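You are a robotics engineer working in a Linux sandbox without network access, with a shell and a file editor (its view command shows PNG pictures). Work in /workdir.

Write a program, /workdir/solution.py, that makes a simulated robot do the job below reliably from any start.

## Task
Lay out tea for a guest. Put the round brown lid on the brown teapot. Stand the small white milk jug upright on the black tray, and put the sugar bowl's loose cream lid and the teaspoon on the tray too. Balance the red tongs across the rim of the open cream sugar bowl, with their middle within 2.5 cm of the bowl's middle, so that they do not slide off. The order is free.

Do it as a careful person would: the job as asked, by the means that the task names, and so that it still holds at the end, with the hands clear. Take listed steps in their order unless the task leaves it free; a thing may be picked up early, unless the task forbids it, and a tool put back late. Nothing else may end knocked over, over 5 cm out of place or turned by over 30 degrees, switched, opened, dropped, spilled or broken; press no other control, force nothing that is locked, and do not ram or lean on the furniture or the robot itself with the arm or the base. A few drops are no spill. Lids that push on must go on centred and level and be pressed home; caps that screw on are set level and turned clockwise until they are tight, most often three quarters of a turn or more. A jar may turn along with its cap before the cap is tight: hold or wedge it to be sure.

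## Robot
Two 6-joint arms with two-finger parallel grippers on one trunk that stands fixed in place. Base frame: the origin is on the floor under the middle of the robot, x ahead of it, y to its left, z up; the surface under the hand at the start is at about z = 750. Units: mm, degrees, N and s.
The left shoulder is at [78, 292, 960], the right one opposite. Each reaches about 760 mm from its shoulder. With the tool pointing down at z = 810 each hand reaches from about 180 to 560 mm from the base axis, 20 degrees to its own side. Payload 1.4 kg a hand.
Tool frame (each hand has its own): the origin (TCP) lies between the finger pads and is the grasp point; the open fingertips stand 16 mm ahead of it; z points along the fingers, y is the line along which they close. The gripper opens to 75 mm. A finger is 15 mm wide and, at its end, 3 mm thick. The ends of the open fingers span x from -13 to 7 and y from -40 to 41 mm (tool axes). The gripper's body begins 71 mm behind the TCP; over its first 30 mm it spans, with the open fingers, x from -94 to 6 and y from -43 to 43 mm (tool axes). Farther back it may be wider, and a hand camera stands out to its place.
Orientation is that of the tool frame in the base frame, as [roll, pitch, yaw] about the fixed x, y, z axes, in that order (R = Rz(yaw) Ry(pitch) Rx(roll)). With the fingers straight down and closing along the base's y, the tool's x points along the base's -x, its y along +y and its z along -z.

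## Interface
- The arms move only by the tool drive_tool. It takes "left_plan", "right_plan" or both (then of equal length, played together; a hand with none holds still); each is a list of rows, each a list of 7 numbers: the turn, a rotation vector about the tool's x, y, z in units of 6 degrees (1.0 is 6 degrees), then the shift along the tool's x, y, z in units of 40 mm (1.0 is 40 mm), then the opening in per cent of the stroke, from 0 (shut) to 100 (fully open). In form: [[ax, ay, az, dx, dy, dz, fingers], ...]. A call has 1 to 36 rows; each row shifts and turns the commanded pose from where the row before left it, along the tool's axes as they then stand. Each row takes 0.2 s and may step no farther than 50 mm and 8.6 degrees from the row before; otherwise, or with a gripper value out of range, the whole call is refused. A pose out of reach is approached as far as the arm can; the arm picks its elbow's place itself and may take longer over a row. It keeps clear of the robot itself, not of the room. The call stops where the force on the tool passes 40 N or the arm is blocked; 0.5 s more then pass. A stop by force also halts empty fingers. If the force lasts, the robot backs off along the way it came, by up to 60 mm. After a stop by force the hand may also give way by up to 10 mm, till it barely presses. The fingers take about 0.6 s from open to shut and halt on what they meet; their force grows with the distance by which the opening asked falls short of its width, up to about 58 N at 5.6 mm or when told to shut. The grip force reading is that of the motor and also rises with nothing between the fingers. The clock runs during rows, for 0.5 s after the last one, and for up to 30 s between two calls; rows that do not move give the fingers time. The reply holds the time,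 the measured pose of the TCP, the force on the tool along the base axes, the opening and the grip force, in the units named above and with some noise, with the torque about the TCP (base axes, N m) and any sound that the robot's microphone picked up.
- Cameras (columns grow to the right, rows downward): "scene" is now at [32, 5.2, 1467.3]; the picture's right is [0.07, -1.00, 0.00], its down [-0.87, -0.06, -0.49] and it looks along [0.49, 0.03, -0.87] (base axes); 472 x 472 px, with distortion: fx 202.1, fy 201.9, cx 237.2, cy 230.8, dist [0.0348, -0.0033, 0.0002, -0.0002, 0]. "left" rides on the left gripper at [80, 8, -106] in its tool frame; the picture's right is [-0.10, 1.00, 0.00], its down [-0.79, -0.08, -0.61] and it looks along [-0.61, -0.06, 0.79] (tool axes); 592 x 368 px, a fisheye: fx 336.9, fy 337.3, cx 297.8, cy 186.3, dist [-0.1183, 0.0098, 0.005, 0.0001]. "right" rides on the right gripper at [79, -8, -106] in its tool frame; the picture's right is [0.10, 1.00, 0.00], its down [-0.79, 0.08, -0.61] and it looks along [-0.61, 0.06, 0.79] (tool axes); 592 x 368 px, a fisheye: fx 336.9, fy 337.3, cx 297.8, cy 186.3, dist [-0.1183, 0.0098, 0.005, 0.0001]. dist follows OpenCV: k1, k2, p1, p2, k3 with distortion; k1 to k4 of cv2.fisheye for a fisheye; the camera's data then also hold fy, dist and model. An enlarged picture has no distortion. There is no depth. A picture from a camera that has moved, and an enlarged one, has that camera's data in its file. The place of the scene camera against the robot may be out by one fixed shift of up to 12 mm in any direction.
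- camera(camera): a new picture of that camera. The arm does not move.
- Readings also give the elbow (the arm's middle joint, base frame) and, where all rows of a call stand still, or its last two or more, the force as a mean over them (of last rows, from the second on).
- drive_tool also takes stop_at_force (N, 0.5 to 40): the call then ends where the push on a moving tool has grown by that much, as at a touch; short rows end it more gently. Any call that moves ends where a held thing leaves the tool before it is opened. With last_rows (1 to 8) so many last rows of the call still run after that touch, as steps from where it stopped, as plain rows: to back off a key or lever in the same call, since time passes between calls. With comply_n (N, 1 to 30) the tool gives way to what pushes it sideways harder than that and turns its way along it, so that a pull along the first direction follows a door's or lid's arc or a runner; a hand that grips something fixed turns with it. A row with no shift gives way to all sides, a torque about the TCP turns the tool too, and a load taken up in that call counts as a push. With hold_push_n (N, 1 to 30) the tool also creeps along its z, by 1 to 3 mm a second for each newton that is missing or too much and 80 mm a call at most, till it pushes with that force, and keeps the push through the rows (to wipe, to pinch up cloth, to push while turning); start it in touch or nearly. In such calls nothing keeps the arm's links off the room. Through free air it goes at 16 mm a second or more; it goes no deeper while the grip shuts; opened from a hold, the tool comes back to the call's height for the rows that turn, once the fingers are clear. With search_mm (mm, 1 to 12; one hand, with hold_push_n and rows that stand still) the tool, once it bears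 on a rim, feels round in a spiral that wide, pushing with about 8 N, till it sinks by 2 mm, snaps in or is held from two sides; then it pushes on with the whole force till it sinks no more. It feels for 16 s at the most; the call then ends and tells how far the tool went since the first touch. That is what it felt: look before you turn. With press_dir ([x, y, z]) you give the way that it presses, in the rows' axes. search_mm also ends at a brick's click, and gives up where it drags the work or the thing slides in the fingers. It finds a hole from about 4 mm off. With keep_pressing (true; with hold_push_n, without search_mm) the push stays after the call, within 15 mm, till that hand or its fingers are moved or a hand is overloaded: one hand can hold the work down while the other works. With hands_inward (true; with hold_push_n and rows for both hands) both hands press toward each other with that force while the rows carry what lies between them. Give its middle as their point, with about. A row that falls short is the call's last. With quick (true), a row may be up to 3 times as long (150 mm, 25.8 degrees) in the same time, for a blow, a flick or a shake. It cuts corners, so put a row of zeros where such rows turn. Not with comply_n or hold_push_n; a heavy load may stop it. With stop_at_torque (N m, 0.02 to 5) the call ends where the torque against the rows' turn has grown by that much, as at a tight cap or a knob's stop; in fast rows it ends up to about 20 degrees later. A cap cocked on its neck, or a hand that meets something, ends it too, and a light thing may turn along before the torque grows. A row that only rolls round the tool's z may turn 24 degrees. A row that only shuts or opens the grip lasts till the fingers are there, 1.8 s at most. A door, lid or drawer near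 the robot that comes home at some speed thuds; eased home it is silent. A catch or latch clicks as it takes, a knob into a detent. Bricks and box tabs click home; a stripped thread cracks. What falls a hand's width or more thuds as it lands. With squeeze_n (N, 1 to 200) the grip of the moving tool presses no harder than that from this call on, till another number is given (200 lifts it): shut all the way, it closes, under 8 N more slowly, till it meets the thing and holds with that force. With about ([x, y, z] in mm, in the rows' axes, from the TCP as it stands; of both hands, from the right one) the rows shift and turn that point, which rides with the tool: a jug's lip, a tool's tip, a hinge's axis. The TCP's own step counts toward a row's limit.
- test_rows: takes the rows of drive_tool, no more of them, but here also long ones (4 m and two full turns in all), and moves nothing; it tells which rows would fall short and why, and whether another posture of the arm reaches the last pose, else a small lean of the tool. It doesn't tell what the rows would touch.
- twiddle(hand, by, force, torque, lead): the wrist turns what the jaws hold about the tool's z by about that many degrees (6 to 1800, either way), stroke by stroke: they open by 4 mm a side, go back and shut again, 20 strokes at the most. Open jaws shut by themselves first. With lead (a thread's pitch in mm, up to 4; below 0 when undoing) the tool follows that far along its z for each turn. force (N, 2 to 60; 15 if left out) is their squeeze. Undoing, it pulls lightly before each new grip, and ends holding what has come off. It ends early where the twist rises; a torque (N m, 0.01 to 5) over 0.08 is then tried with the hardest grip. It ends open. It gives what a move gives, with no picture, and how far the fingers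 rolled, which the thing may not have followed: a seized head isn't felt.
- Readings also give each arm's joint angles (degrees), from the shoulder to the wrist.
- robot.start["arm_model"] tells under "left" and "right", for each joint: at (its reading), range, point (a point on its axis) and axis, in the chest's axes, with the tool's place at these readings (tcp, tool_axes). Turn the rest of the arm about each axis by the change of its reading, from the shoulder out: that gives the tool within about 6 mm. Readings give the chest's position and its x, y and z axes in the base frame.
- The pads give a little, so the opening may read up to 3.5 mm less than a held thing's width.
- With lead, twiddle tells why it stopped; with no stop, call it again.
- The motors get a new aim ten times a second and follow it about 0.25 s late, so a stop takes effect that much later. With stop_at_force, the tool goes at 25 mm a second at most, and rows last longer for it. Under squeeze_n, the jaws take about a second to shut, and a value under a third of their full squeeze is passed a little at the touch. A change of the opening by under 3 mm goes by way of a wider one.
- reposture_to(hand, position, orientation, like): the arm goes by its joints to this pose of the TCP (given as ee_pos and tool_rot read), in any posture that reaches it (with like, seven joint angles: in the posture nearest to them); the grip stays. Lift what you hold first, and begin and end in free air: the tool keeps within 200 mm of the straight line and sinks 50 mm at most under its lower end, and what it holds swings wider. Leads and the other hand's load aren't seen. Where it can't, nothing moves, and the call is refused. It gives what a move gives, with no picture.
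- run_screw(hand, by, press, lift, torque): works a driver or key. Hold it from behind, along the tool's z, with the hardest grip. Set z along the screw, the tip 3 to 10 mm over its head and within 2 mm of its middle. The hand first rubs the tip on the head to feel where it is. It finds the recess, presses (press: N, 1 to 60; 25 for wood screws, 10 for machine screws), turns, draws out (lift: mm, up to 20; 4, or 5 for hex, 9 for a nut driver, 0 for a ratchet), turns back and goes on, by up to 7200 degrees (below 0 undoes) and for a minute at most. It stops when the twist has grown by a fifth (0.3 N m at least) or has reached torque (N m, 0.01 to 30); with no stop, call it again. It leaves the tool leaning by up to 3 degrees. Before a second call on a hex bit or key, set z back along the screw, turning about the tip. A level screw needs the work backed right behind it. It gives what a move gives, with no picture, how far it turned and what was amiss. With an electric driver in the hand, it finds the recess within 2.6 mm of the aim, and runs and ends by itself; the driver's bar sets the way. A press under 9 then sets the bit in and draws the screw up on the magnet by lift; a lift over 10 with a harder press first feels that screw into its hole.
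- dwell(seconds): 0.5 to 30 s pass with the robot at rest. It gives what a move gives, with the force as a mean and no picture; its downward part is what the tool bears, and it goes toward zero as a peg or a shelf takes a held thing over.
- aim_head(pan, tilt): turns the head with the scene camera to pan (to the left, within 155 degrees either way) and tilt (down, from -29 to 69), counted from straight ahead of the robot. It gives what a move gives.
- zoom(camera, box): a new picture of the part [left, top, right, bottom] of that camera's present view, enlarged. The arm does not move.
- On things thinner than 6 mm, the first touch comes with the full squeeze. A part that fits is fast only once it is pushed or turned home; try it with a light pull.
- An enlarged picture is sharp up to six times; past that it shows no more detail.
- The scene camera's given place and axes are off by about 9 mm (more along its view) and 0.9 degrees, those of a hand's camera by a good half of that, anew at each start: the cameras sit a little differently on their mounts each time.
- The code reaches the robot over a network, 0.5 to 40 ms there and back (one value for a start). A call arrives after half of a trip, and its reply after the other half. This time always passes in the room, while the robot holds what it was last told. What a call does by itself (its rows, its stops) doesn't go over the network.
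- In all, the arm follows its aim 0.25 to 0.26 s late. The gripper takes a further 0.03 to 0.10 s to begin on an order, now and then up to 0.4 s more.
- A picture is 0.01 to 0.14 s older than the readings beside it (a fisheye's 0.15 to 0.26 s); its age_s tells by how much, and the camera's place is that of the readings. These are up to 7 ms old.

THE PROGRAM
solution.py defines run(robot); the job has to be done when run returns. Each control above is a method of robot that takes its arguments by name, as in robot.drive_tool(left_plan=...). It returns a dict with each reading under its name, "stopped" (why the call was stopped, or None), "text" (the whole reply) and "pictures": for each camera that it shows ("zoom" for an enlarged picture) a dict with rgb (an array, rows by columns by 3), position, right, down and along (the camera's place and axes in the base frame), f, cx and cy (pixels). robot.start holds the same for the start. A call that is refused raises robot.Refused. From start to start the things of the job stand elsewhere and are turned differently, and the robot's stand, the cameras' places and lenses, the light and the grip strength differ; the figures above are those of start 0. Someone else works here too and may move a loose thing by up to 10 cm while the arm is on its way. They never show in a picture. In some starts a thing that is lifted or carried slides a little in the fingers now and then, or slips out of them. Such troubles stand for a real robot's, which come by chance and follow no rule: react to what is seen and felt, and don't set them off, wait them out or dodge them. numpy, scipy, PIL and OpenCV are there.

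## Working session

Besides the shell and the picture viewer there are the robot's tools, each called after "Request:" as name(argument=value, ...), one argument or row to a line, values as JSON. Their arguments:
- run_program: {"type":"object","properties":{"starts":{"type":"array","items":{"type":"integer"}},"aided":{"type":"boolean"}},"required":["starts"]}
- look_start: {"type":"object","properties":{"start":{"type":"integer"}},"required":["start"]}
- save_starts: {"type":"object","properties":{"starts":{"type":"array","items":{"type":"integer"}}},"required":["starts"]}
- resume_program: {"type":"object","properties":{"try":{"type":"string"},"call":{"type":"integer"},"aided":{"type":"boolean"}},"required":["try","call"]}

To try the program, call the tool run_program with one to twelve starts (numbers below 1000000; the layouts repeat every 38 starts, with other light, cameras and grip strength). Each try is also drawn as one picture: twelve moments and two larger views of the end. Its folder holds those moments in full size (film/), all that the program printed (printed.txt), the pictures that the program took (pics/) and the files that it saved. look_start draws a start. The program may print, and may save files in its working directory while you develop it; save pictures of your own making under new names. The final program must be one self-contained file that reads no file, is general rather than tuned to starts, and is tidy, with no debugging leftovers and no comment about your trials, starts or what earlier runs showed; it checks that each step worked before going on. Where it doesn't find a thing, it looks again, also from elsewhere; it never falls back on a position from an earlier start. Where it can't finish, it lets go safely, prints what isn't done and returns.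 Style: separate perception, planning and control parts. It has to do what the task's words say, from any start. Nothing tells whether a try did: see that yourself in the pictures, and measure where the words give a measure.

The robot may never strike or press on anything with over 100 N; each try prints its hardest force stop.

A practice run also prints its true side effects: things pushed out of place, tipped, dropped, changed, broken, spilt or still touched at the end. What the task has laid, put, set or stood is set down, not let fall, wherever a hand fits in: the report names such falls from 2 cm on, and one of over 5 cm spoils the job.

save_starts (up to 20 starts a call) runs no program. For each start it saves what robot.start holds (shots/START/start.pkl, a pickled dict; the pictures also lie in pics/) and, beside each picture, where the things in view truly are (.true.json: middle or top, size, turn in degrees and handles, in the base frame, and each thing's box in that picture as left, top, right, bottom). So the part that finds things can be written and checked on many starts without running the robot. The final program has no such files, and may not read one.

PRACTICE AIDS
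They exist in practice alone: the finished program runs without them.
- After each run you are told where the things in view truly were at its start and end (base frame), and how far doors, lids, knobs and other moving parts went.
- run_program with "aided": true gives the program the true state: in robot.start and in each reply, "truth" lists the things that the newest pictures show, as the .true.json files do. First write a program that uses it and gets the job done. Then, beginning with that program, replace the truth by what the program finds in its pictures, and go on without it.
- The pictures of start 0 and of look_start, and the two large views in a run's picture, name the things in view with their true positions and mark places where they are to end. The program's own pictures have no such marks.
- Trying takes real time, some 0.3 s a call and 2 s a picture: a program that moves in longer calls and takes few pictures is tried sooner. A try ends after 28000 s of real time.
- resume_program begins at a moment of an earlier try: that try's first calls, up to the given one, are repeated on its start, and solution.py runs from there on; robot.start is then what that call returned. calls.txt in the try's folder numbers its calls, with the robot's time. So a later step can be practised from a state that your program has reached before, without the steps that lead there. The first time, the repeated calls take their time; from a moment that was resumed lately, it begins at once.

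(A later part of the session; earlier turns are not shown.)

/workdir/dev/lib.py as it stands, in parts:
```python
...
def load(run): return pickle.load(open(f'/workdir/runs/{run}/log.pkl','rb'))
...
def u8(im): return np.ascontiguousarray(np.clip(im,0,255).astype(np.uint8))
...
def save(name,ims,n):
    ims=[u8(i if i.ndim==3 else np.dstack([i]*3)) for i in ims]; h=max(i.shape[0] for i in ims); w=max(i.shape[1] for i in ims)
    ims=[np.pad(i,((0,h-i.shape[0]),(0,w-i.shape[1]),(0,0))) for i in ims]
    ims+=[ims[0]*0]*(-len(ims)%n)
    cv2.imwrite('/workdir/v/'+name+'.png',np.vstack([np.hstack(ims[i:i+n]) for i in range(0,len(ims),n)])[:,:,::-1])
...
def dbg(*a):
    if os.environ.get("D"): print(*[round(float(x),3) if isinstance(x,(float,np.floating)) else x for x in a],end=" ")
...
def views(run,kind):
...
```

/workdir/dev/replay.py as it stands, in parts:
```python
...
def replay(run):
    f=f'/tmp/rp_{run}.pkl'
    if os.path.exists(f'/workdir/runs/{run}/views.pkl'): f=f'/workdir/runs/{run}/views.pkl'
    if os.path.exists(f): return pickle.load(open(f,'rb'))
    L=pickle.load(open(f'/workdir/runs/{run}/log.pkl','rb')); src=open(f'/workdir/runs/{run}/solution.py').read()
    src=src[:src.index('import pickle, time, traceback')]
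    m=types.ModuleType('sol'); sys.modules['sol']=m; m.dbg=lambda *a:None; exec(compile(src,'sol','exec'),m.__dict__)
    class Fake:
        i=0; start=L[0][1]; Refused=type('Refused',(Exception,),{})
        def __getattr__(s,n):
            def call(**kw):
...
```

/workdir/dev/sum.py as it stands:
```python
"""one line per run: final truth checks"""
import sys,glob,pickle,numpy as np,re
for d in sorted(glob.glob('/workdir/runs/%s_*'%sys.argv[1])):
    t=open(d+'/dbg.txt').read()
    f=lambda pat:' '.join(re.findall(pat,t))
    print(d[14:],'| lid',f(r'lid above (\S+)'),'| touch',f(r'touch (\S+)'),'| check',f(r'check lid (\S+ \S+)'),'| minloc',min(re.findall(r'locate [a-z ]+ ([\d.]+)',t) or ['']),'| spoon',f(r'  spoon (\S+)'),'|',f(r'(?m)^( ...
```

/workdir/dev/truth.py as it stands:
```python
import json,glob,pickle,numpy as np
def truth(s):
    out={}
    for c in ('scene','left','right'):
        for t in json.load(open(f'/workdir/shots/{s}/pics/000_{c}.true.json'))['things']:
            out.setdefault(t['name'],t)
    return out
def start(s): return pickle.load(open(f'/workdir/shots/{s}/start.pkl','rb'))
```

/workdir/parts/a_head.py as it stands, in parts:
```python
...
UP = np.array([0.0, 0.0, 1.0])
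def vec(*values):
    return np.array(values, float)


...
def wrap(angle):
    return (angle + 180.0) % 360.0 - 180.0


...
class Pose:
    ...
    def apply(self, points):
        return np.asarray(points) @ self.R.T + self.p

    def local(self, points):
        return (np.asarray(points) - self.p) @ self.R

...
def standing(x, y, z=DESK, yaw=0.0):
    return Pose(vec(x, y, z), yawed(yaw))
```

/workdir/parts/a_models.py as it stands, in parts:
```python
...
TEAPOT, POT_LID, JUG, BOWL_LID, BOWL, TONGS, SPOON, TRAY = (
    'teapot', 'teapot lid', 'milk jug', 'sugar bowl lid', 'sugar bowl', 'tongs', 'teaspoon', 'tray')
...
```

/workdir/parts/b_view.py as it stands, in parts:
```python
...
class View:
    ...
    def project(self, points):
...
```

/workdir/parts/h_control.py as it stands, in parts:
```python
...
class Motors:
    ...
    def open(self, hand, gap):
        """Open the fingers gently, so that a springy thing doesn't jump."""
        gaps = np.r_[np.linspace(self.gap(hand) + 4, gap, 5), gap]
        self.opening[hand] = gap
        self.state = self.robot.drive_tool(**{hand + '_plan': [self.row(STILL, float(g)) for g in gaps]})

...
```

Request:
run_program(
  starts=[76,77,78,79,80,83,85,90,93,100,108,111],
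  aided=true,
)

```text
start 76: the program ran to its end; ended at 347 s after 363 calls; force stops 0; side effects: none; picture: runs/023_start76/film.png
truly, at the start (base frame, mm): teapot lid middle [564.0, 174.0, 770.0], turned 173.0 degrees; teapot middle [627.0, 350.0, 797.0], turned 0.0 degrees; milk jug middle [515.0, 45.0, 800.0], turned 75.0 degrees; tea tray top [372.0, -278.0, 755.0], turned -1.0 degrees; sugar bowl lid middle [650.0, 69.0, 768.0], turned -95.0 degrees; teaspoon middle [332.0, -50.0, 757.0], turned 14.0 degrees; tongs middle [341.0, 410.0, 765.0], turned -90.0 degrees; sugar bowl middle [426.0, 232.0, 782.0], turned 124.0 degrees; leather tray middle [372.0, -278.0, 761.0], turned -1.0 degrees; top desk drawer middle [459.0, 80.0, 613.0], slid to 0.0 (shut 0.0, open 360.0)
truly, at the end (base frame, mm): teapot lid middle [631.0, 350.0, 854.0], turned 141.0 degrees; teapot middle [627.0, 350.0, 797.0], turned 0.0 degrees; milk jug middle [470.0, -309.0, 805.0], turned 48.0 degrees; tea tray top [372.0, -278.0, 755.0], turned -1.0 degrees; sugar bowl lid middle [340.0, -244.0, 773.0], turned -116.0 degrees; teaspoon middle [439.0, -269.0, 762.0], turned 26.0 degrees; tongs middle [418.0, 227.0, 824.0], turned 170.0 degrees; sugar bowl middle [426.0, 232.0, 782.0], turned 124.0 degrees; leather tray middle [372.0, -278.0, 761.0], turned -1.0 degrees; tea bag middle [547.0, -510.0, 760.0]
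truly, parts that move: top desk drawer slides from 0 (shut) to 360 (open) mm: 0 at the start, 0 to 0 on the way, 0 at the end; kettle lid turns from 0 (shut) to 80 (open) degrees: 0 at the start, 0 to 0 on the way, 0 at the end; kettle switch turns from 0 (shut) to 14 (open) degrees: 0 at the start, 0 to 0 on the way, 0 at the end; desk light switch rocker turns from -7 (shut) to 7 (open) degrees: 7 at the start, 7 to 7 on the way, 7 at the end; kettle lid button slides from 0 (shut) to 3 (open) mm: -0 at the start, -0 to -0 on the way, -0 at the end; earbud case lid turns from 0 (shut) to 100 (open) degrees: -0 at the start, -0 to -0 on the way, -0 at the end; middle desk drawer slides from 0 (shut) to 360 (open) mm: 0 at the start, 0 to 0 on the way, 0 at the end
Tea is laid out.

start 77: the program ran to its end; ended at 389 s after 411 calls; force stops 0; side effects: none; picture: runs/023_start77/film.png
truly, at the start (base frame, mm): teapot lid middle [594.0, 215.0, 770.0], turned 63.0 degrees; teapot middle [636.0, 390.0, 797.0], turned -94.0 degrees; milk jug middle [571.0, -52.0, 800.0], turned 175.0 degrees; tea tray top [410.0, -270.0, 755.0], turned -90.0 degrees; sugar bowl lid middle [530.0, 67.0, 768.0], turned -153.0 degrees; teaspoon middle [325.0, -16.0, 757.0], turned -54.0 degrees; tongs middle [451.0, 282.0, 765.0], turned -90.0 degrees; sugar bowl middle [295.0, 130.0, 782.0], turned 0.0 degrees; leather tray middle [410.0, -270.0, 761.0], turned -90.0 degrees
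truly, at the end (base frame, mm): teapot lid middle [634.0, 388.0, 854.0], turned 81.0 degrees; teapot middle [636.0, 390.0, 797.0], turned -94.0 degrees; milk jug middle [416.0, -347.0, 805.0], turned 161.0 degrees; tea tray top [410.0, -270.0, 755.0], turned -90.0 degrees; sugar bowl lid middle [374.0, -193.0, 773.0], turned 176.0 degrees; teaspoon middle [427.0, -270.0, 762.0], turned -155.0 degrees; tongs middle [303.0, 129.0, 824.0], turned -46.0 degrees; sugar bowl middle [295.0, 130.0, 782.0], turned 1.0 degrees; leather tray middle [410.0, -270.0, 761.0], turned -90.0 degrees; tea bag middle [547.0, -510.0, 760.0]
truly, parts that move: kettle lid turns from 0 (shut) to 80 (open) degrees: 0 at the start, 0 to 0 on the way, 0 at the end; top desk drawer slides from 0 (shut) to 360 (open) mm: 0 at the start, 0 to 0 on the way, 0 at the end; kettle switch turns from 0 (shut) to 14 (open) degrees: 0 at the start, 0 to 0 on the way, 0 at the end; kettle lid button slides from 0 (shut) to 3 (open) mm: -0 at the start, -0 to -0 on the way, -0 at the end; desk light switch rocker turns from -7 (shut) to 7 (open) degrees: 7 at the start, 7 to 7 on the way, 7 at the end; earbud case lid turns from 0 (shut) to 100 (open) degrees: -0 at the start, -0 to -0 on the way, -0 at the end; middle desk drawer slides from 0 (shut) to 360 (open) mm: 0 at the start, 0 to 0 on the way, 0 at the end
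Tea is laid out.

start 78: the program ran to its end; ended at 387 s after 411 calls; force stops 0; side effects: none; picture: runs/023_start78/film.png
truly, at the start (base frame, mm): teapot lid middle [569.0, 174.0, 770.0], turned 92.0 degrees; teapot middle [537.0, 357.0, 797.0], turned -48.0 degrees; milk jug middle [558.0, -60.0, 800.0], turned 0.0 degrees; tea tray top [410.0, -270.0, 755.0], turned -90.0 degrees; sugar bowl lid middle [576.0, 59.0, 768.0], turned -18.0 degrees; teaspoon middle [377.0, -30.0, 757.0], turned 147.0 degrees; tongs middle [325.0, 305.0, 765.0], turned -90.0 degrees; sugar bowl middle [364.0, 96.0, 782.0], turned 119.0 degrees; leather tray middle [410.0, -270.0, 761.0], turned -90.0 degrees; top desk drawer middle [459.0, 80.0, 613.0], slid to 0.0 (shut 0.0, open 360.0)
truly, at the end (base frame, mm): teapot lid middle [539.0, 356.0, 854.0], turned 111.0 degrees; teapot middle [537.0, 357.0, 797.0], turned -48.0 degrees; milk jug middle [448.0, -358.0, 805.0], turned -35.0 degrees; tea tray top [410.0, -270.0, 755.0], turned -90.0 degrees; sugar bowl lid middle [381.0, -194.0, 773.0], turned -50.0 degrees; teaspoon middle [414.0, -290.0, 762.0], turned -179.0 degrees; tongs middle [354.0, 96.0, 824.0], turned 146.0 degrees; sugar bowl middle [364.0, 96.0, 782.0], turned 119.0 degrees; leather tray middle [410.0, -270.0, 761.0], turned -90.0 degrees; tea bag middle [547.0, -510.0, 760.0]
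truly, parts that move: top desk drawer slides from 0 (shut) to 360 (open) mm: 0 at the start, 0 to 0 on the way, 0 at the end; kettle lid turns from 0 (shut) to 80 (open) degrees: 0 at the start, 0 to 0 on the way, 0 at the end; kettle switch turns from 0 (shut) to 14 (open) degrees: 0 at the start, 0 to 0 on the way, 0 at the end; desk light switch rocker turns from -7 (shut) to 7 (open) degrees: 7 at the start, 7 to 7 on the way, 7 at the end; kettle lid button slides from 0 (shut) to 3 (open) mm: -0 at the start, -0 to -0 on the way, -0 at the end; earbud case lid turns from 0 (shut) to 100 (open) degrees: -0 at the start, -0 to -0 on the way, -0 at the end; middle desk drawer slides from 0 (shut) to 360 (open) mm: 0 at the start, 0 to 0 on the way, 0 at the end
Moving the milk jug: the fingers do not hold the milk jug.
Tea is laid out.

start 79: the program ran to its end; ended at 477 s after 496 calls; force stops 0; side effects: none; picture: runs/023_start79/film.png
truly, at the start (base frame, mm): teapot lid middle [552.0, 225.0, 770.0], turned 73.0 degrees; teapot middle [679.0, 453.0, 797.0], turned 180.0 degrees; milk jug middle [558.0, -60.0, 800.0], turned 0.0 degrees; tea tray top [410.0, -270.0, 755.0], turned -90.0 degrees; sugar bowl lid middle [567.0, 121.0, 768.0], turned 11.0 degrees; teaspoon middle [400.0, 59.0, 757.0], turned -12.0 degrees; tongs middle [346.0, 349.0, 765.0], turned -90.0 degrees; sugar bowl middle [429.0, 190.0, 782.0], turned 102.0 degrees; leather tray middle [410.0, -270.0, 761.0], turned -90.0 degrees; top desk drawer middle [459.0, 80.0, 613.0], slid to 0.0 (shut 0.0, open 360.0)
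truly, at the end (base frame, mm): teapot lid middle [677.0, 453.0, 854.0], turned 134.0 degrees; teapot middle [679.0, 453.0, 797.0], turned 180.0 degrees; milk jug middle [431.0, -349.0, 805.0], turned -14.0 degrees; tea tray top [410.0, -270.0, 755.0], turned -90.0 degrees; sugar bowl lid middle [383.0, -184.0, 773.0], turned -26.0 degrees; teaspoon middle [414.0, -266.0, 762.0], turned 26.0 degrees; tongs middle [419.0, 187.0, 824.0], turned 164.0 degrees; sugar bowl middle [429.0, 190.0, 782.0], turned 102.0 degrees; leather tray middle [410.0, -270.0, 761.0], turned -90.0 degrees; tea bag middle [547.0, -510.0, 760.0]
truly, parts that move: top desk drawer slides from 0 (shut) to 360 (open) mm: 0 at the start, 0 to 0 on the way, 0 at the end; kettle lid turns from 0 (shut) to 80 (open) degrees: 0 at the start, 0 to 0 on the way, 0 at the end; kettle switch turns from 0 (shut) to 14 (open) degrees: 0 at the start, 0 to 0 on the way, 0 at the end; desk light switch rocker turns from -7 (shut) to 7 (open) degrees: 7 at the start, 7 to 7 on the way, 7 at the end; kettle lid button slides from 0 (shut) to 3 (open) mm: -0 at the start, -0 to -0 on the way, -0 at the end; earbud case lid turns from 0 (shut) to 100 (open) degrees: -0 at the start, -0 to -0 on the way, -0 at the end; middle desk drawer slides from 0 (shut) to 360 (open) mm: 0 at the start, 0 to 0 on the way, 0 at the end
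Moving the teapot lid: the fingers do not hold the teapot lid.
Moving the teapot lid: the fingers do not hold the teapot lid.
Moving the sugar bowl lid: the fingers do not hold the sugar bowl lid.
Tea is laid out.

start 80: the program ran to its end; ended at 424 s after 442 calls; force stops 0; side effects: none; picture: runs/023_start80/film.png
truly, at the start (base frame, mm): teapot lid middle [543.0, 207.0, 770.0], turned -59.0 degrees; teapot middle [583.0, 436.0, 797.0], turned -60.0 degrees; milk jug middle [558.0, -10.0, 800.0], turned 0.0 degrees; tea tray top [377.0, -231.0, 755.0], turned -92.0 degrees; sugar bowl lid middle [579.0, 92.0, 768.0], turned -21.0 degrees; teaspoon middle [397.0, 38.0, 757.0], turned 168.0 degrees; tongs middle [384.0, 453.0, 765.0], turned -90.0 degrees; sugar bowl middle [327.0, 227.0, 782.0], turned -96.0 degrees; leather tray middle [377.0, -231.0, 761.0], turned -92.0 degrees; top desk drawer middle [459.0, 130.0, 613.0], slid to 0.0 (shut 0.0, open 360.0)
truly, at the end (base frame, mm): teapot lid middle [531.0, 482.0, 854.0], turned -8.0 degrees; teapot middle [531.0, 485.0, 797.0], turned -62.0 degrees; milk jug middle [392.0, -310.0, 805.0], turned -14.0 degrees; tea tray top [377.0, -231.0, 755.0], turned -92.0 degrees; sugar bowl lid middle [342.0, -149.0, 773.0], turned -56.0 degrees; teaspoon middle [379.0, -228.0, 762.0], turned -168.0 degrees; tongs middle [316.0, 223.0, 824.0], turned 166.0 degrees; sugar bowl middle [327.0, 227.0, 782.0], turned -95.0 degrees; leather tray middle [377.0, -231.0, 761.0], turned -92.0 degrees; tea bag middle [547.0, -460.0, 760.0]
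truly, parts that move: top desk drawer slides from 0 (shut) to 360 (open) mm: 0 at the start, 0 to 0 on the way, 0 at the end; kettle lid turns from 0 (shut) to 80 (open) degrees: 0 at the start, 0 to 0 on the way, 0 at the end; kettle switch turns from 0 (shut) to 14 (open) degrees: 0 at the start, 0 to 0 on the way, 0 at the end; desk light switch rocker turns from -7 (shut) to 7 (open) degrees: 7 at the start, 7 to 7 on the way, 7 at the end; kettle lid button slides from 0 (shut) to 3 (open) mm: -0 at the start, -0 to -0 on the way, -0 at the end; earbud case lid turns from 0 (shut) to 100 (open) degrees: -0 at the start, -0 to -0 on the way, -0 at the end; middle desk drawer slides from 0 (shut) to 360 (open) mm: 0 at the start, 0 to 0 on the way, 0 at the end
Moving the teapot lid: the teapot is not where it was.
Tea is laid out.

start 83: the program ran to its end; ended at 346 s after 352 calls; force stops 0; side effects: none; picture: runs/023_start83/film.png
truly, at the start (base frame, mm): teapot lid middle [502.0, 160.0, 770.0], turned -60.0 degrees; teapot middle [590.0, 328.0, 797.0], turned -176.0 degrees; milk jug middle [586.0, -112.0, 800.0], turned 93.0 degrees; tea tray top [350.0, -253.0, 755.0], turned -82.0 degrees; sugar bowl lid middle [623.0, 120.0, 768.0], turned 124.0 degrees; teaspoon middle [314.0, -35.0, 757.0], turned -2.0 degrees; tongs middle [343.0, 251.0, 765.0], turned -90.0 degrees; sugar bowl middle [292.0, 64.0, 782.0], turned 113.0 degrees; leather tray middle [350.0, -253.0, 761.0], turned -82.0 degrees; top desk drawer middle [459.0, 30.0, 613.0], slid to 0.0 (shut 0.0, open 360.0)
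truly, at the end (base frame, mm): teapot lid middle [589.0, 329.0, 854.0], turned -39.0 degrees; teapot middle [590.0, 328.0, 797.0], turned -176.0 degrees; milk jug middle [395.0, -358.0, 805.0], turned -8.0 degrees; tea tray top [350.0, -253.0, 755.0], turned -82.0 degrees; sugar bowl lid middle [321.0, -184.0, 773.0], turned 79.0 degrees; teaspoon middle [361.0, -278.0, 762.0], turned 3.0 degrees; tongs middle [297.0, 64.0, 824.0], turned -58.0 degrees; sugar bowl middle [292.0, 64.0, 782.0], turned 113.0 degrees; leather tray middle [350.0, -253.0, 761.0], turned -82.0 degrees; tea bag middle [547.0, -560.0, 760.0]
truly, parts that move: top desk drawer slides from 0 (shut) to 360 (open) mm: 0 at the start, 0 to 0 on the way, 0 at the end; kettle lid turns from 0 (shut) to 80 (open) degrees: 0 at the start, 0 to 0 on the way, 0 at the end; kettle lid button slides from 0 (shut) to 3 (open) mm: -0 at the start, -0 to -0 on the way, -0 at the end; kettle switch turns from 0 (shut) to 14 (open) degrees: 0 at the start, 0 to 0 on the way, 0 at the end; desk light switch rocker turns from -7 (shut) to 7 (open) degrees: 7 at the start, 7 to 7 on the way, 7 at the end; earbud case lid turns from 0 (shut) to 100 (open) degrees: -0 at the start, -0 to -0 on the way, -0 at the end; middle desk drawer slides from 0 (shut) to 360 (open) mm: 0 at the start, 0 to 0 on the way, 0 at the end
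Tea is laid out.

start 85: the program ran to its end; ended at 423 s after 433 calls; force stops 0; side effects: none; picture: runs/023_start85/film.png
truly, at the start (base frame, mm): teapot lid middle [540.0, 182.0, 770.0], turned -170.0 degrees; teapot middle [491.0, 370.0, 797.0], turned 79.0 degrees; milk jug middle [520.0, -45.0, 800.0], turned 0.0 degrees; tea tray top [360.0, -270.0, 755.0], turned -90.0 degrees; sugar bowl lid middle [533.0, 70.0, 768.0], turned 97.0 degrees; teaspoon middle [263.0, -32.0, 757.0], turned -24.0 degrees; tongs middle [357.0, 326.0, 765.0], turned -90.0 degrees; sugar bowl middle [345.0, 115.0, 782.0], turned 41.0 degrees; leather tray middle [360.0, -270.0, 761.0], turned -90.0 degrees; top desk drawer middle [409.0, 80.0, 613.0], slid to 0.0 (shut 0.0, open 360.0); mobile phone middle [563.0, 579.0, 755.0], turned -84.0 degrees
truly, at the end (base frame, mm): teapot lid middle [449.0, 328.0, 854.0], turned -172.0 degrees; teapot middle [449.0, 323.0, 797.0], turned 85.0 degrees; milk jug middle [391.0, -360.0, 805.0], turned -42.0 degrees; tea tray top [360.0, -270.0, 755.0], turned -90.0 degrees; sugar bowl lid middle [321.0, -193.0, 773.0], turned 71.0 degrees; teaspoon middle [363.0, -272.0, 762.0], turned -148.0 degrees; tongs middle [344.0, 122.0, 824.0], turned 68.0 degrees; sugar bowl middle [345.0, 114.0, 782.0], turned 39.0 degrees; leather tray middle [360.0, -270.0, 761.0], turned -90.0 degrees; tea bag middle [497.0, -510.0, 760.0]; tea bag middle [560.0, -508.0, 760.0]; bamboo dish middle [560.0, -508.0, 757.0], turned -89.0 degrees; mobile phone middle [563.0, 579.0, 755.0], turned -84.0 degrees
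truly, parts that move: top desk drawer slides from 0 (shut) to 360 (open) mm: 0 at the start, 0 to 0 on the way, 0 at the end; kettle lid turns from 0 (shut) to 80 (open) degrees: 0 at the start, 0 to 0 on the way, 0 at the end; kettle switch turns from 0 (shut) to 14 (open) degrees: 0 at the start, 0 to 0 on the way, 0 at the end; desk light switch rocker turns from -7 (shut) to 7 (open) degrees: 7 at the start, 7 to 7 on the way, 7 at the end; kettle lid button slides from 0 (shut) to 3 (open) mm: -0 at the start, -0 to -0 on the way, -0 at the end; earbud case lid turns from 0 (shut) to 100 (open) degrees: -0 at the start, -0 to -0 on the way, -0 at the end; middle desk drawer slides from 0 (shut) to 360 (open) mm: 0 at the start, 0 to 0 on the way, 0 at the end
Moving the teapot lid: the teapot is not where it was.
Tea is laid out.

start 90: the program ran to its end; ended at 365 s after 385 calls; force stops 0; side effects: none; picture: runs/023_start90/film.png
truly, at the start (base frame, mm): teapot lid middle [617.0, 255.0, 770.0], turned -19.0 degrees; teapot middle [633.0, 432.0, 797.0], turned 86.0 degrees; milk jug middle [572.0, -1.0, 800.0], turned -7.0 degrees; tea tray top [410.0, -220.0, 755.0], turned -90.0 degrees; sugar bowl lid middle [520.0, 143.0, 768.0], turned -76.0 degrees; teaspoon middle [369.0, -4.0, 757.0], turned -18.0 degrees; tongs middle [389.0, 379.0, 765.0], turned -90.0 degrees; sugar bowl middle [357.0, 185.0, 782.0], turned -68.0 degrees; leather tray middle [410.0, -220.0, 761.0], turned -90.0 degrees; top desk drawer middle [459.0, 130.0, 613.0], slid to 0.0 (shut 0.0, open 360.0)
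truly, at the end (base frame, mm): teapot lid middle [633.0, 436.0, 854.0], turned -2.0 degrees; teapot middle [633.0, 432.0, 797.0], turned 86.0 degrees; milk jug middle [428.0, -303.0, 805.0], turned -10.0 degrees; tea tray top [410.0, -220.0, 755.0], turned -90.0 degrees; sugar bowl lid middle [382.0, -146.0, 773.0], turned -95.0 degrees; teaspoon middle [407.0, -239.0, 762.0], turned 9.0 degrees; tongs middle [343.0, 185.0, 824.0], turned 159.0 degrees; sugar bowl middle [357.0, 185.0, 782.0], turned -68.0 degrees; leather tray middle [410.0, -220.0, 761.0], turned -90.0 degrees; tea bag middle [547.0, -460.0, 760.0]
truly, parts that move: top desk drawer slides from 0 (shut) to 360 (open) mm: 0 at the start, 0 to 0 on the way, 0 at the end; kettle lid turns from 0 (shut) to 80 (open) degrees: 0 at the start, 0 to 0 on the way, 0 at the end; kettle switch turns from 0 (shut) to 14 (open) degrees: 0 at the start, 0 to 0 on the way, 0 at the end; kettle lid button slides from 0 (shut) to 3 (open) mm: -0 at the start, -0 to -0 on the way, -0 at the end; desk light switch rocker turns from -7 (shut) to 7 (open) degrees: 7 at the start, 7 to 7 on the way, 7 at the end; earbud case lid turns from 0 (shut) to 100 (open) degrees: -0 at the start, -0 to -0 on the way, -0 at the end; middle desk drawer slides from 0 (shut) to 360 (open) mm: 0 at the start, 0 to 0 on the way, 0 at the end
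Moving the sugar bowl lid: the hand camera does not find the sugar bowl lid.
Tea is laid out.

start 93: the program ran to its end; ended at 342 s after 360 calls; force stops 0; side effects: none; picture: runs/023_start93/film.png
truly, at the start (base frame, mm): teapot lid middle [575.0, 227.0, 770.0], turned -176.0 degrees; teapot middle [677.0, 350.0, 797.0], turned 0.0 degrees; milk jug middle [608.0, -60.0, 800.0], turned 0.0 degrees; tea tray top [402.0, -271.0, 755.0], turned 85.0 degrees; sugar bowl lid middle [591.0, 34.0, 768.0], turned 85.0 degrees; teaspoon middle [461.0, 38.0, 757.0], turned 6.0 degrees; tongs middle [389.0, 338.0, 765.0], turned -90.0 degrees; sugar bowl middle [454.0, 131.0, 782.0], turned 162.0 degrees; leather tray middle [402.0, -271.0, 761.0], turned 85.0 degrees
truly, at the end (base frame, mm): teapot lid middle [682.0, 350.0, 854.0], turned -173.0 degrees; teapot middle [677.0, 350.0, 797.0], turned 0.0 degrees; milk jug middle [419.0, -357.0, 805.0], turned -14.0 degrees; tea tray top [402.0, -272.0, 755.0], turned 85.0 degrees; sugar bowl lid middle [375.0, -195.0, 773.0], turned 24.0 degrees; teaspoon middle [405.0, -291.0, 762.0], turned 1.0 degrees; tongs middle [444.0, 128.0, 824.0], turned 157.0 degrees; sugar bowl middle [454.0, 131.0, 782.0], turned 163.0 degrees; leather tray middle [402.0, -272.0, 761.0], turned 85.0 degrees; tea bag middle [597.0, -510.0, 760.0]
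truly, parts that move: top desk drawer slides from 0 (shut) to 360 (open) mm: 0 at the start, 0 to 0 on the way, 0 at the end; kettle lid turns from 0 (shut) to 80 (open) degrees: 0 at the start, 0 to 0 on the way, 0 at the end; kettle switch turns from 0 (shut) to 14 (open) degrees: 0 at the start, 0 to 0 on the way, 0 at the end; kettle lid button slides from 0 (shut) to 3 (open) mm: -0 at the start, -0 to -0 on the way, -0 at the end; earbud case lid turns from 0 (shut) to 100 (open) degrees: -0 at the start, -0 to -0 on the way, -0 at the end; middle desk drawer slides from 0 (shut) to 360 (open) mm: 0 at the start, 0 to 0 on the way, 0 at the end
Tea is laid out.

start 100: the program ran to its end; ended at 328 s after 353 calls; force stops 0; side effects: none; picture: runs/023_start100/film.png
truly, at the start (base frame, mm): teapot lid middle [486.0, 228.0, 770.0], turned -121.0 degrees; teapot middle [491.0, 454.0, 797.0], turned -98.0 degrees; milk jug middle [508.0, -10.0, 800.0], turned 0.0 degrees; tea tray top [360.0, -220.0, 755.0], turned -90.0 degrees; sugar bowl lid middle [521.0, 102.0, 768.0], turned 129.0 degrees; teaspoon middle [285.0, 5.0, 757.0], turned -170.0 degrees; tongs middle [370.0, 361.0, 765.0], turned -90.0 degrees; sugar bowl middle [309.0, 200.0, 782.0], turned 62.0 degrees; leather tray middle [360.0, -220.0, 761.0], turned -90.0 degrees; top desk drawer middle [409.0, 130.0, 613.0], slid to 0.0 (shut 0.0, open 360.0); stoneware cup middle [718.0, 237.0, 785.0], turned 111.0 degrees
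truly, at the end (base frame, mm): teapot lid middle [493.0, 452.0, 854.0], turned -72.0 degrees; teapot middle [491.0, 454.0, 797.0], turned -98.0 degrees; milk jug middle [382.0, -300.0, 805.0], turned -15.0 degrees; tea tray top [360.0, -220.0, 755.0], turned -90.0 degrees; sugar bowl lid middle [322.0, -140.0, 773.0], turned 92.0 degrees; teaspoon middle [370.0, -216.0, 762.0], turned -164.0 degrees; tongs middle [312.0, 204.0, 824.0], turned -22.0 degrees; sugar bowl middle [309.0, 200.0, 782.0], turned 62.0 degrees; tea bag middle [497.0, -460.0, 760.0]; leather tray middle [360.0, -220.0, 761.0], turned -90.0 degrees; tea bag middle [560.0, -458.0, 760.0]; bamboo dish middle [560.0, -458.0, 757.0], turned -89.0 degrees; mobile phone middle [563.0, 629.0, 755.0], turned -84.0 degrees
truly, parts that move: top desk drawer slides from 0 (shut) to 360 (open) mm: 0 at the start, 0 to 0 on the way, 0 at the end; kettle lid turns from 0 (shut) to 80 (open) degrees: 0 at the start, 0 to 0 on the way, 0 at the end; kettle switch turns from 0 (shut) to 14 (open) degrees: 0 at the start, 0 to 0 on the way, 0 at the end; desk light switch rocker turns from -7 (shut) to 7 (open) degrees: 7 at the start, 7 to 7 on the way, 7 at the end; kettle lid button slides from 0 (shut) to 3 (open) mm: -0 at the start, -0 to -0 on the way, -0 at the end; earbud case lid turns from 0 (shut) to 100 (open) degrees: -0 at the start, -0 to -0 on the way, -0 at the end; middle desk drawer slides from 0 (shut) to 360 (open) mm: 0 at the start, 0 to 0 on the way, 0 at the end
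Tea is laid out.

start 108: the program ran to its end; ended at 391 s after 412 calls; force stops 0; side effects: none; picture: runs/023_start108/film.png
truly, at the start (base frame, mm): teapot lid middle [452.0, 129.0, 770.0], turned -5.0 degrees; teapot middle [577.0, 350.0, 797.0], turned 0.0 degrees; milk jug middle [510.0, -93.0, 800.0], turned -178.0 degrees; tea tray top [297.0, -272.0, 755.0], turned 84.0 degrees; sugar bowl lid middle [495.0, 16.0, 768.0], turned -165.0 degrees; teaspoon middle [383.0, -8.0, 757.0], turned 57.0 degrees; tongs middle [349.0, 417.0, 765.0], turned -90.0 degrees; sugar bowl middle [264.0, 243.0, 782.0], turned -80.0 degrees; leather tray middle [297.0, -272.0, 761.0], turned 84.0 degrees; top desk drawer middle [409.0, 80.0, 613.0], slid to 0.0 (shut 0.0, open 360.0); stoneware cup middle [719.0, 187.0, 785.0], turned 111.0 degrees; stoneware cup middle [719.0, 275.0, 785.0], turned 44.0 degrees
truly, at the end (base frame, mm): teapot lid middle [578.0, 351.0, 854.0], turned 25.0 degrees; teapot middle [577.0, 350.0, 797.0], turned 0.0 degrees; milk jug middle [302.0, -382.0, 805.0], turned -165.0 degrees; tea tray top [297.0, -272.0, 755.0], turned 84.0 degrees; sugar bowl lid middle [283.0, -189.0, 773.0], turned 172.0 degrees; teaspoon middle [312.0, -298.0, 762.0], turned 44.0 degrees; tongs middle [254.0, 252.0, 824.0], turned 113.0 degrees; sugar bowl middle [264.0, 243.0, 782.0], turned -80.0 degrees; leather tray middle [297.0, -272.0, 761.0], turned 84.0 degrees; tea bag middle [497.0, -510.0, 760.0]; tea bag middle [560.0, -508.0, 760.0]; bamboo dish middle [560.0, -508.0, 757.0], turned -89.0 degrees; mobile phone middle [563.0, 579.0, 755.0], turned -84.0 degrees
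truly, parts that move: top desk drawer slides from 0 (shut) to 360 (open) mm: 0 at the start, 0 to 0 on the way, 0 at the end; kettle lid turns from 0 (shut) to 80 (open) degrees: 0 at the start, 0 to 0 on the way, 0 at the end; kettle switch turns from 0 (shut) to 14 (open) degrees: 0 at the start, 0 to 0 on the way, 0 at the end; desk light switch rocker turns from -7 (shut) to 7 (open) degrees: 7 at the start, 7 to 7 on the way, 7 at the end; kettle lid button slides from 0 (shut) to 3 (open) mm: -0 at the start, -0 to -0 on the way, -0 at the end; earbud case lid turns from 0 (shut) to 100 (open) degrees: -0 at the start, -0 to -0 on the way, -0 at the end; middle desk drawer slides from 0 (shut) to 360 (open) mm: 0 at the start, 0 to 0 on the way, 0 at the end
Moving the teaspoon: the tray is not where it was.
Tea is laid out.

start 111: the program ran to its end; ended at 458 s after 480 calls; force stops 0; side effects: none; picture: runs/023_start111/film.png
truly, at the start (base frame, mm): teapot lid middle [488.0, 180.0, 770.0], turned 164.0 degrees; teapot middle [517.0, 401.0, 797.0], turned -82.0 degrees; milk jug middle [532.0, -9.0, 800.0], turned -109.0 degrees; tea tray top [336.0, -271.0, 755.0], turned -90.0 degrees; sugar bowl lid middle [602.0, 127.0, 768.0], turned 148.0 degrees; teaspoon middle [363.0, 15.0, 757.0], turned -133.0 degrees; tongs middle [293.0, 427.0, 765.0], turned -90.0 degrees; sugar bowl middle [248.0, 263.0, 782.0], turned -79.0 degrees; leather tray middle [336.0, -271.0, 761.0], turned -90.0 degrees; top desk drawer middle [409.0, 80.0, 613.0], slid to 0.0 (shut 0.0, open 360.0); stoneware cup middle [719.0, 187.0, 785.0], turned 111.0 degrees; stoneware cup middle [719.0, 275.0, 785.0], turned 44.0 degrees
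truly, at the end (base frame, mm): teapot lid middle [516.0, 399.0, 854.0], turned -168.0 degrees; teapot middle [517.0, 401.0, 797.0], turned -82.0 degrees; milk jug middle [359.0, -357.0, 805.0], turned -171.0 degrees; tea tray top [336.0, -271.0, 755.0], turned -90.0 degrees; sugar bowl lid middle [303.0, -194.0, 773.0], turned 101.0 degrees; teaspoon middle [350.0, -276.0, 762.0], turned -150.0 degrees; tongs middle [241.0, 269.0, 824.0], turned 110.0 degrees; sugar bowl middle [248.0, 263.0, 782.0], turned -79.0 degrees; leather tray middle [336.0, -271.0, 761.0], turned -90.0 degrees; tea bag middle [497.0, -510.0, 760.0]; tea bag middle [560.0, -508.0, 760.0]; bamboo dish middle [560.0, -508.0, 757.0], turned -89.0 degrees; mobile phone middle [563.0, 579.0, 755.0], turned -84.0 degrees
truly, parts that move: top desk drawer slides from 0 (shut) to 360 (open) mm: 0 at the start, 0 to 0 on the way, 0 at the end; kettle lid turns from 0 (shut) to 80 (open) degrees: 0 at the start, 0 to 0 on the way, 0 at the end; kettle lid button slides from 0 (shut) to 3 (open) mm: -0 at the start, -0 to -0 on the way, -0 at the end; kettle switch turns from 0 (shut) to 14 (open) degrees: 0 at the start, 0 to 0 on the way, 0 at the end; desk light switch rocker turns from -7 (shut) to 7 (open) degrees: 7 at the start, 7 to 7 on the way, 7 at the end; earbud case lid turns from 0 (shut) to 100 (open) degrees: -0 at the start, -0 to -0 on the way, -0 at the end; middle desk drawer slides from 0 (shut) to 360 (open) mm: 0 at the start, 0 to 0 on the way, 0 at the end
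Moving the teaspoon: the fingers do not hold the teaspoon.
Moving the tongs: they have slid in the fingers.
Tea is laid out.
```

View /workdir/runs/023_start90/film.png

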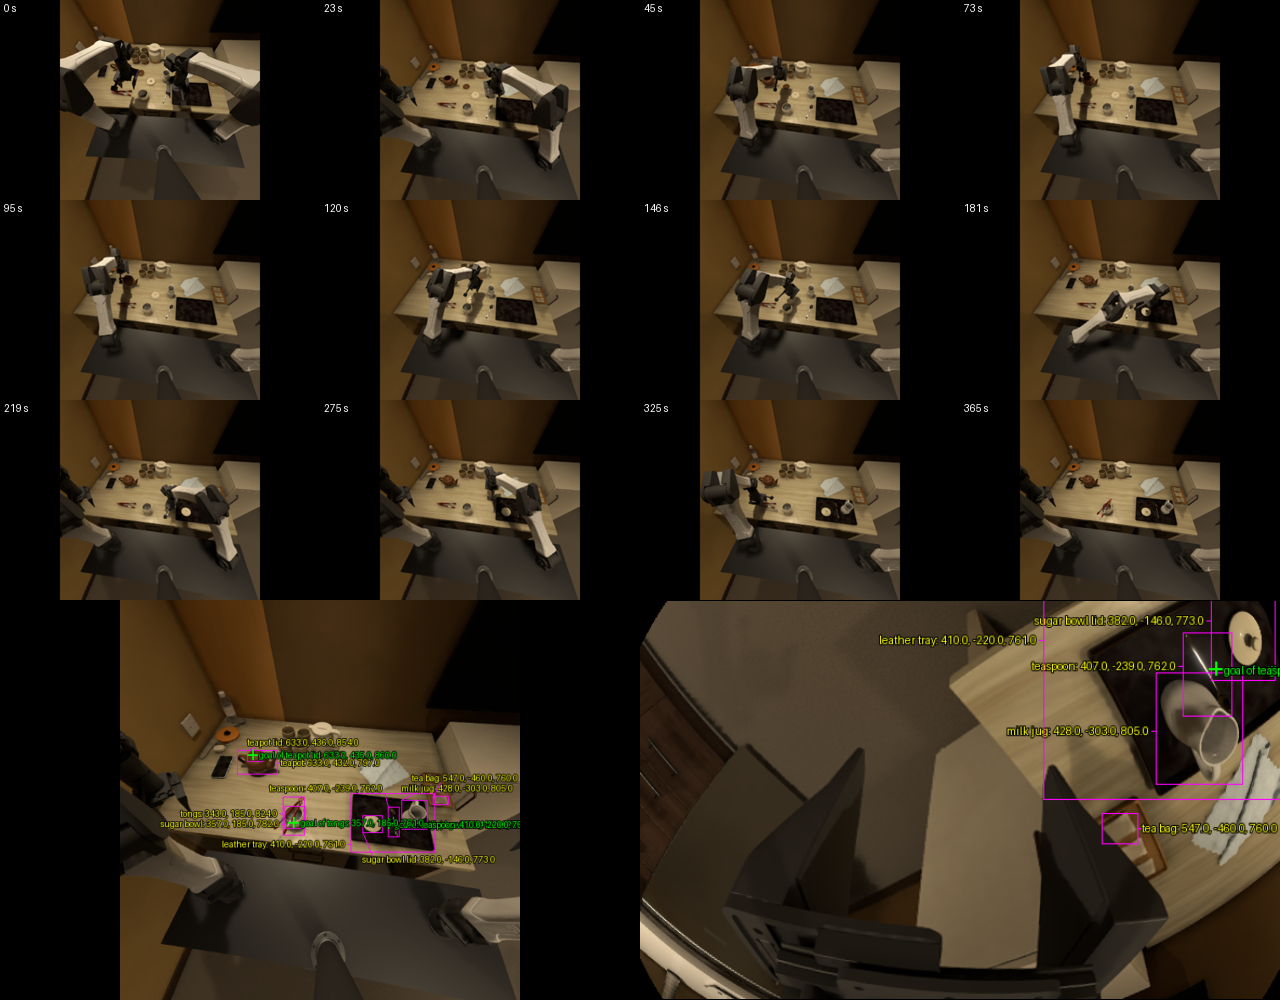

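```bash
cd /workdir && python3 dev/sum.py 023 | cut -c1-330; cat dev/f.sh dev/hv.py; grep -h "tongs\|held" runs/023_start90/dbg.txt | grep -v survey | tail -22 | cut -c1-170
```

```text
023_start100 | lid -5.15 | touch 6.88 -5.13 2.39 -4.57 | check 0.67 0.47 | minloc 0.61 | spoon 1.05 1.19 1.19 0.96 0.96 0.95 | 
023_start108 | lid -5.41 | touch 9.43 2.04 -2.39 -0.21 -7.87 | check 0.71 1.49 | minloc 0.61 | spoon 1.0 1.16 1.16 1.19 0.9 0.93 0.92 | 199
023_start111 | lid -7.09 | touch 3.63 -4.84 -0.82 0.09 -3.27 | check 0.71 0.06 | minloc 0.59 | spoon 1.06 1.2 1.2 0.95 0.89 0.92 0.88 0.9 | 204 204 384
023_start76 | lid -6.39 | touch 8.79 -5.02 -0.94 0.47 | check 0.76 0.31 | minloc 0.57 | spoon 1.05 1.2 1.2 0.89 1.0 1.0 | 
023_start77 | lid -0.82 -2.16 -0.3 3.87 -5.65 | touch 2.25 -4.11 -0.08 -1.68 | check 0.77 0.53 | minloc 0.52 | spoon 0.93 1.08 1.08 0.94 0.98 0.95 | 
023_start78 | lid -6.94 | touch 5.27 -2.9 0.27 -5.47 | check 0.63 0.26 | minloc 0.57 | spoon 1.0 1.15 1.15 0.93 0.93 0.93 0.91 | 272 272
023_start79 | lid -6.35 | touch -0.3 -4.75 -0.07 -2.74 | check 0.57 1.01 | minloc 0.66 | spoon 0.89 1.04 1.04 0.97 1.02 0.97 0.99 0.99 0.99 | 69 69 114 114 160 160
023_start80 | lid -7.18 | touch 0.24 4.54 -5.49 -2.15 -4.64 | check 0.74 0.84 | minloc 0.7 | spoon 0.99 1.14 1.14 1.14 0.95 0.96 0.96 | 77
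023_start83 | lid -6.55 | touch 11.4 -6.09 0.27 -6.19 | check 0.63 0.09 | minloc 0.5 | spoon 0.99 1.14 1.14 0.94 0.92 0.92 | 
023_start85 | lid -6.73 | touch 3.68 7.93 -0.41 -1.23 3.13 | check 0.72 0.63 | minloc 0.6 | spoon 1.01 1.16 1.17 1.16 0.87 0.87 0.92 | 78
023_start90 | lid -7.09 | touch 5.9 -4.21 -0.16 -5.39 | check 0.69 0.19 | minloc 0.18 | spoon 0.92 1.07 1.06 1.07 0.84 0.92 0.94 | 121
023_start93 | lid -4.92 | touch 3.11 -1.6 -0.85 -4.67 | check 0.65 0.47 | minloc 0.67 | spoon 0.84 1.0 1.0 0.92 0.98 0.98 | 
#!/bin/bash
# f.sh run from to [pattern to drop]
awk -v a=$2 -v b=$3 '$1+0>=a && $1+0<=b' /workdir/runs/$1/dbg.txt | grep -v -E "${4:-nudge| miss |creep|survey|mount|calib|   tongs 0|   spoon [01]}" | cut -c1-${W:-170}
from lib import *
ims=[]
for spec in sys.argv[1:]:
    run,idx=spec.split(':'); want=list(map(int,idx.split(',')))
    for o in views(run,'hand'):
        if o['i'] not in want: continue
        v=o['view']; im=u8((v.rgb/255)**.7*255+~v.valid[...,None]*vec(0,0,30))
        for n,p in o['things'].items():
            if n in RIMS: draw(im,outline(v,RIMS[n][0],p)[0][::3],r=10)
            elif n==TONGS: draw(im,v.project(p.apply(STENCILS[n].groups[0][2]))[::2],r=10)
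            elif n==SPOON: draw(im,v.project(p.apply(np.r_[SPOON_HANDLE,SPOON_BOWL]))[::2],r=10)
        cv2.putText(im,run[4:]+' '+str(o['i']),(80,20),0,.6,(0,255,255)); ims.append(im[:330,50:540])
save('a',ims,3)
343        TRUE tongs [378. 379. 765.   0.] -98.0 
346        TRUE tongs [376. 379. 765.   0.] -98.0 
347        TRUE tongs [373. 378. 768.   1.] -98.0 
348        TRUE tongs [375. 379. 775.   0.] -98.0 
349        TRUE tongs [377. 379. 781.   0.] -98.0 
350        TRUE tongs [378. 381. 788.   0.] -98.0 
351        TRUE tongs [377. 380. 791.   0.] -98.0 
353 338.9   held [0. 0. 0.] 0.02
354        TRUE tongs [349. 196. 858.   1.] 152.0 
356 345.9   held [-1. -1.  1.] 0.02
357        TRUE tongs [350. 194. 856.   1.] 151.0 
358        TRUE tongs [350. 194. 853.   1.] 151.0 
359        TRUE tongs [350. 193. 850.   1.] 151.0 
360        TRUE tongs [348. 193. 846.   0.] 151.0 
361        TRUE tongs [348. 193. 843.   0.] 151.0 
362        TRUE tongs [349. 193. 839.   0.] 151.0 
363        TRUE tongs [348. 193. 835.   0.] 151.0 
364        TRUE tongs [348. 193. 831.   0.] 151.0 
365        TRUE tongs [348. 194. 826.   0.] 151.0 
366        TRUE tongs [348. 194. 824.   0.] 151.0 
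370        TRUE tongs [343. 185. 824.   0.] 159.0 
385 364.8   tongs 0.87
```

```bash
cd /workdir && cat > dev/t60.py <<'EOF'
from lib import *
import ast,re
for d in sorted(glob.glob('/workdir/runs/023_*')):
    L=[l for l in open(d+'/dbg.txt') if 'survey' in l]
    V=[o for o in pickle.load(open(d+'/views.pkl','rb')) if o['kind']=='plan']
    row=[]
    for l,o in ((L[0],V[-len(L)]),(L[-1],V[-1])):
        m=ast.literal_eval(l[l.index('{'):]); T={t['name']:t for t in o['truth']}
        if TONGS not in T or BOWL not in T: row+=[np.nan]*5; continue
        me=standing(*m[TONGS]); tc=vec(*T[TONGS]['centre'])-T[BOWL]['centre']+vec(*m[BOWL][:3])
        row+=[*me.local(tc)[:2],wrap(T[TONGS]['yaw']-m[TONGS][3]),*me.local(vec(*m[BOWL][:3]))[:2]]
    print(d[14:],np.round(row,1))
EOF
python3 dev/t60.py; python3 - <<'EOF'
import sys; sys.path.insert(0,'/workdir/dev')
from lib import *
ims=[]
for run in ['023_start90','023_start108','023_start83','023_start100']:
    o=list(views(run,'plan'))[-1]; v=o['view']; c=v.project(o['things'][BOWL].apply(64*UP)).astype(int)
    im=u8((v.rgb/255)**.7*255); ims.append(cv2.resize(np.pad(im,((120,120),(120,120),(0,0)))[c[1]:c[1]+240,c[0]:c[0]+240],None,fx=1.4,fy=1.4))
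save('a',ims,4)
EOF
```

```text
023_start100 [  1.3   5.5   1.3 163.6 -51.8  -2.2   8.6   0.5  -3.4   3.8]
023_start108 [  3.6   9.4  -0.6 176.7 -77.5  -2.2  10.4  -0.1 -14.4   4.7]
023_start111 [  1.7   9.5  -0.6 165.2 -37.2  -2.2   8.9   0.  -10.2   4.4]
023_start76 [  4.1   6.4   0.6 181.2  93.3   4.8   8.8   0.6  -2.2   2.4]
023_start77 [  -0.6    6.3    0.   151.4 -149.7   -2.6    5.9   -0.4   -8.9    0.9]
023_start78 [  1.1  11.8  -1.2 210.9  46.4   1.7   9.2  -0.9  -6.6   3.8]
023_start79 [  0.8   7.3   0.6 158.9  92.    1.    8.6   0.2  -7.7   3. ]
023_start80 [  1.8   2.5   1.3 229.1 -49.3   0.8   8.8   1.   -8.7   2.1]
023_start83 [  5.3  10.4  -0.6 191.8 -42.5   0.3   7.    0.1  -2.3   2.7]
023_start85 [  3.1   5.6   0.6 214.3  -4.2  -2.3  10.8   1.8  -9.3   6.6]
023_start90 [  4.6  10.8  -0.6 198.3 -23.3   5.4   9.5  -0.4  -7.7   4.6]
023_start93 [  1.4  12.2  -1.2 209.7  72.8   2.6   8.9  -0.5  -5.5   2.3]
```

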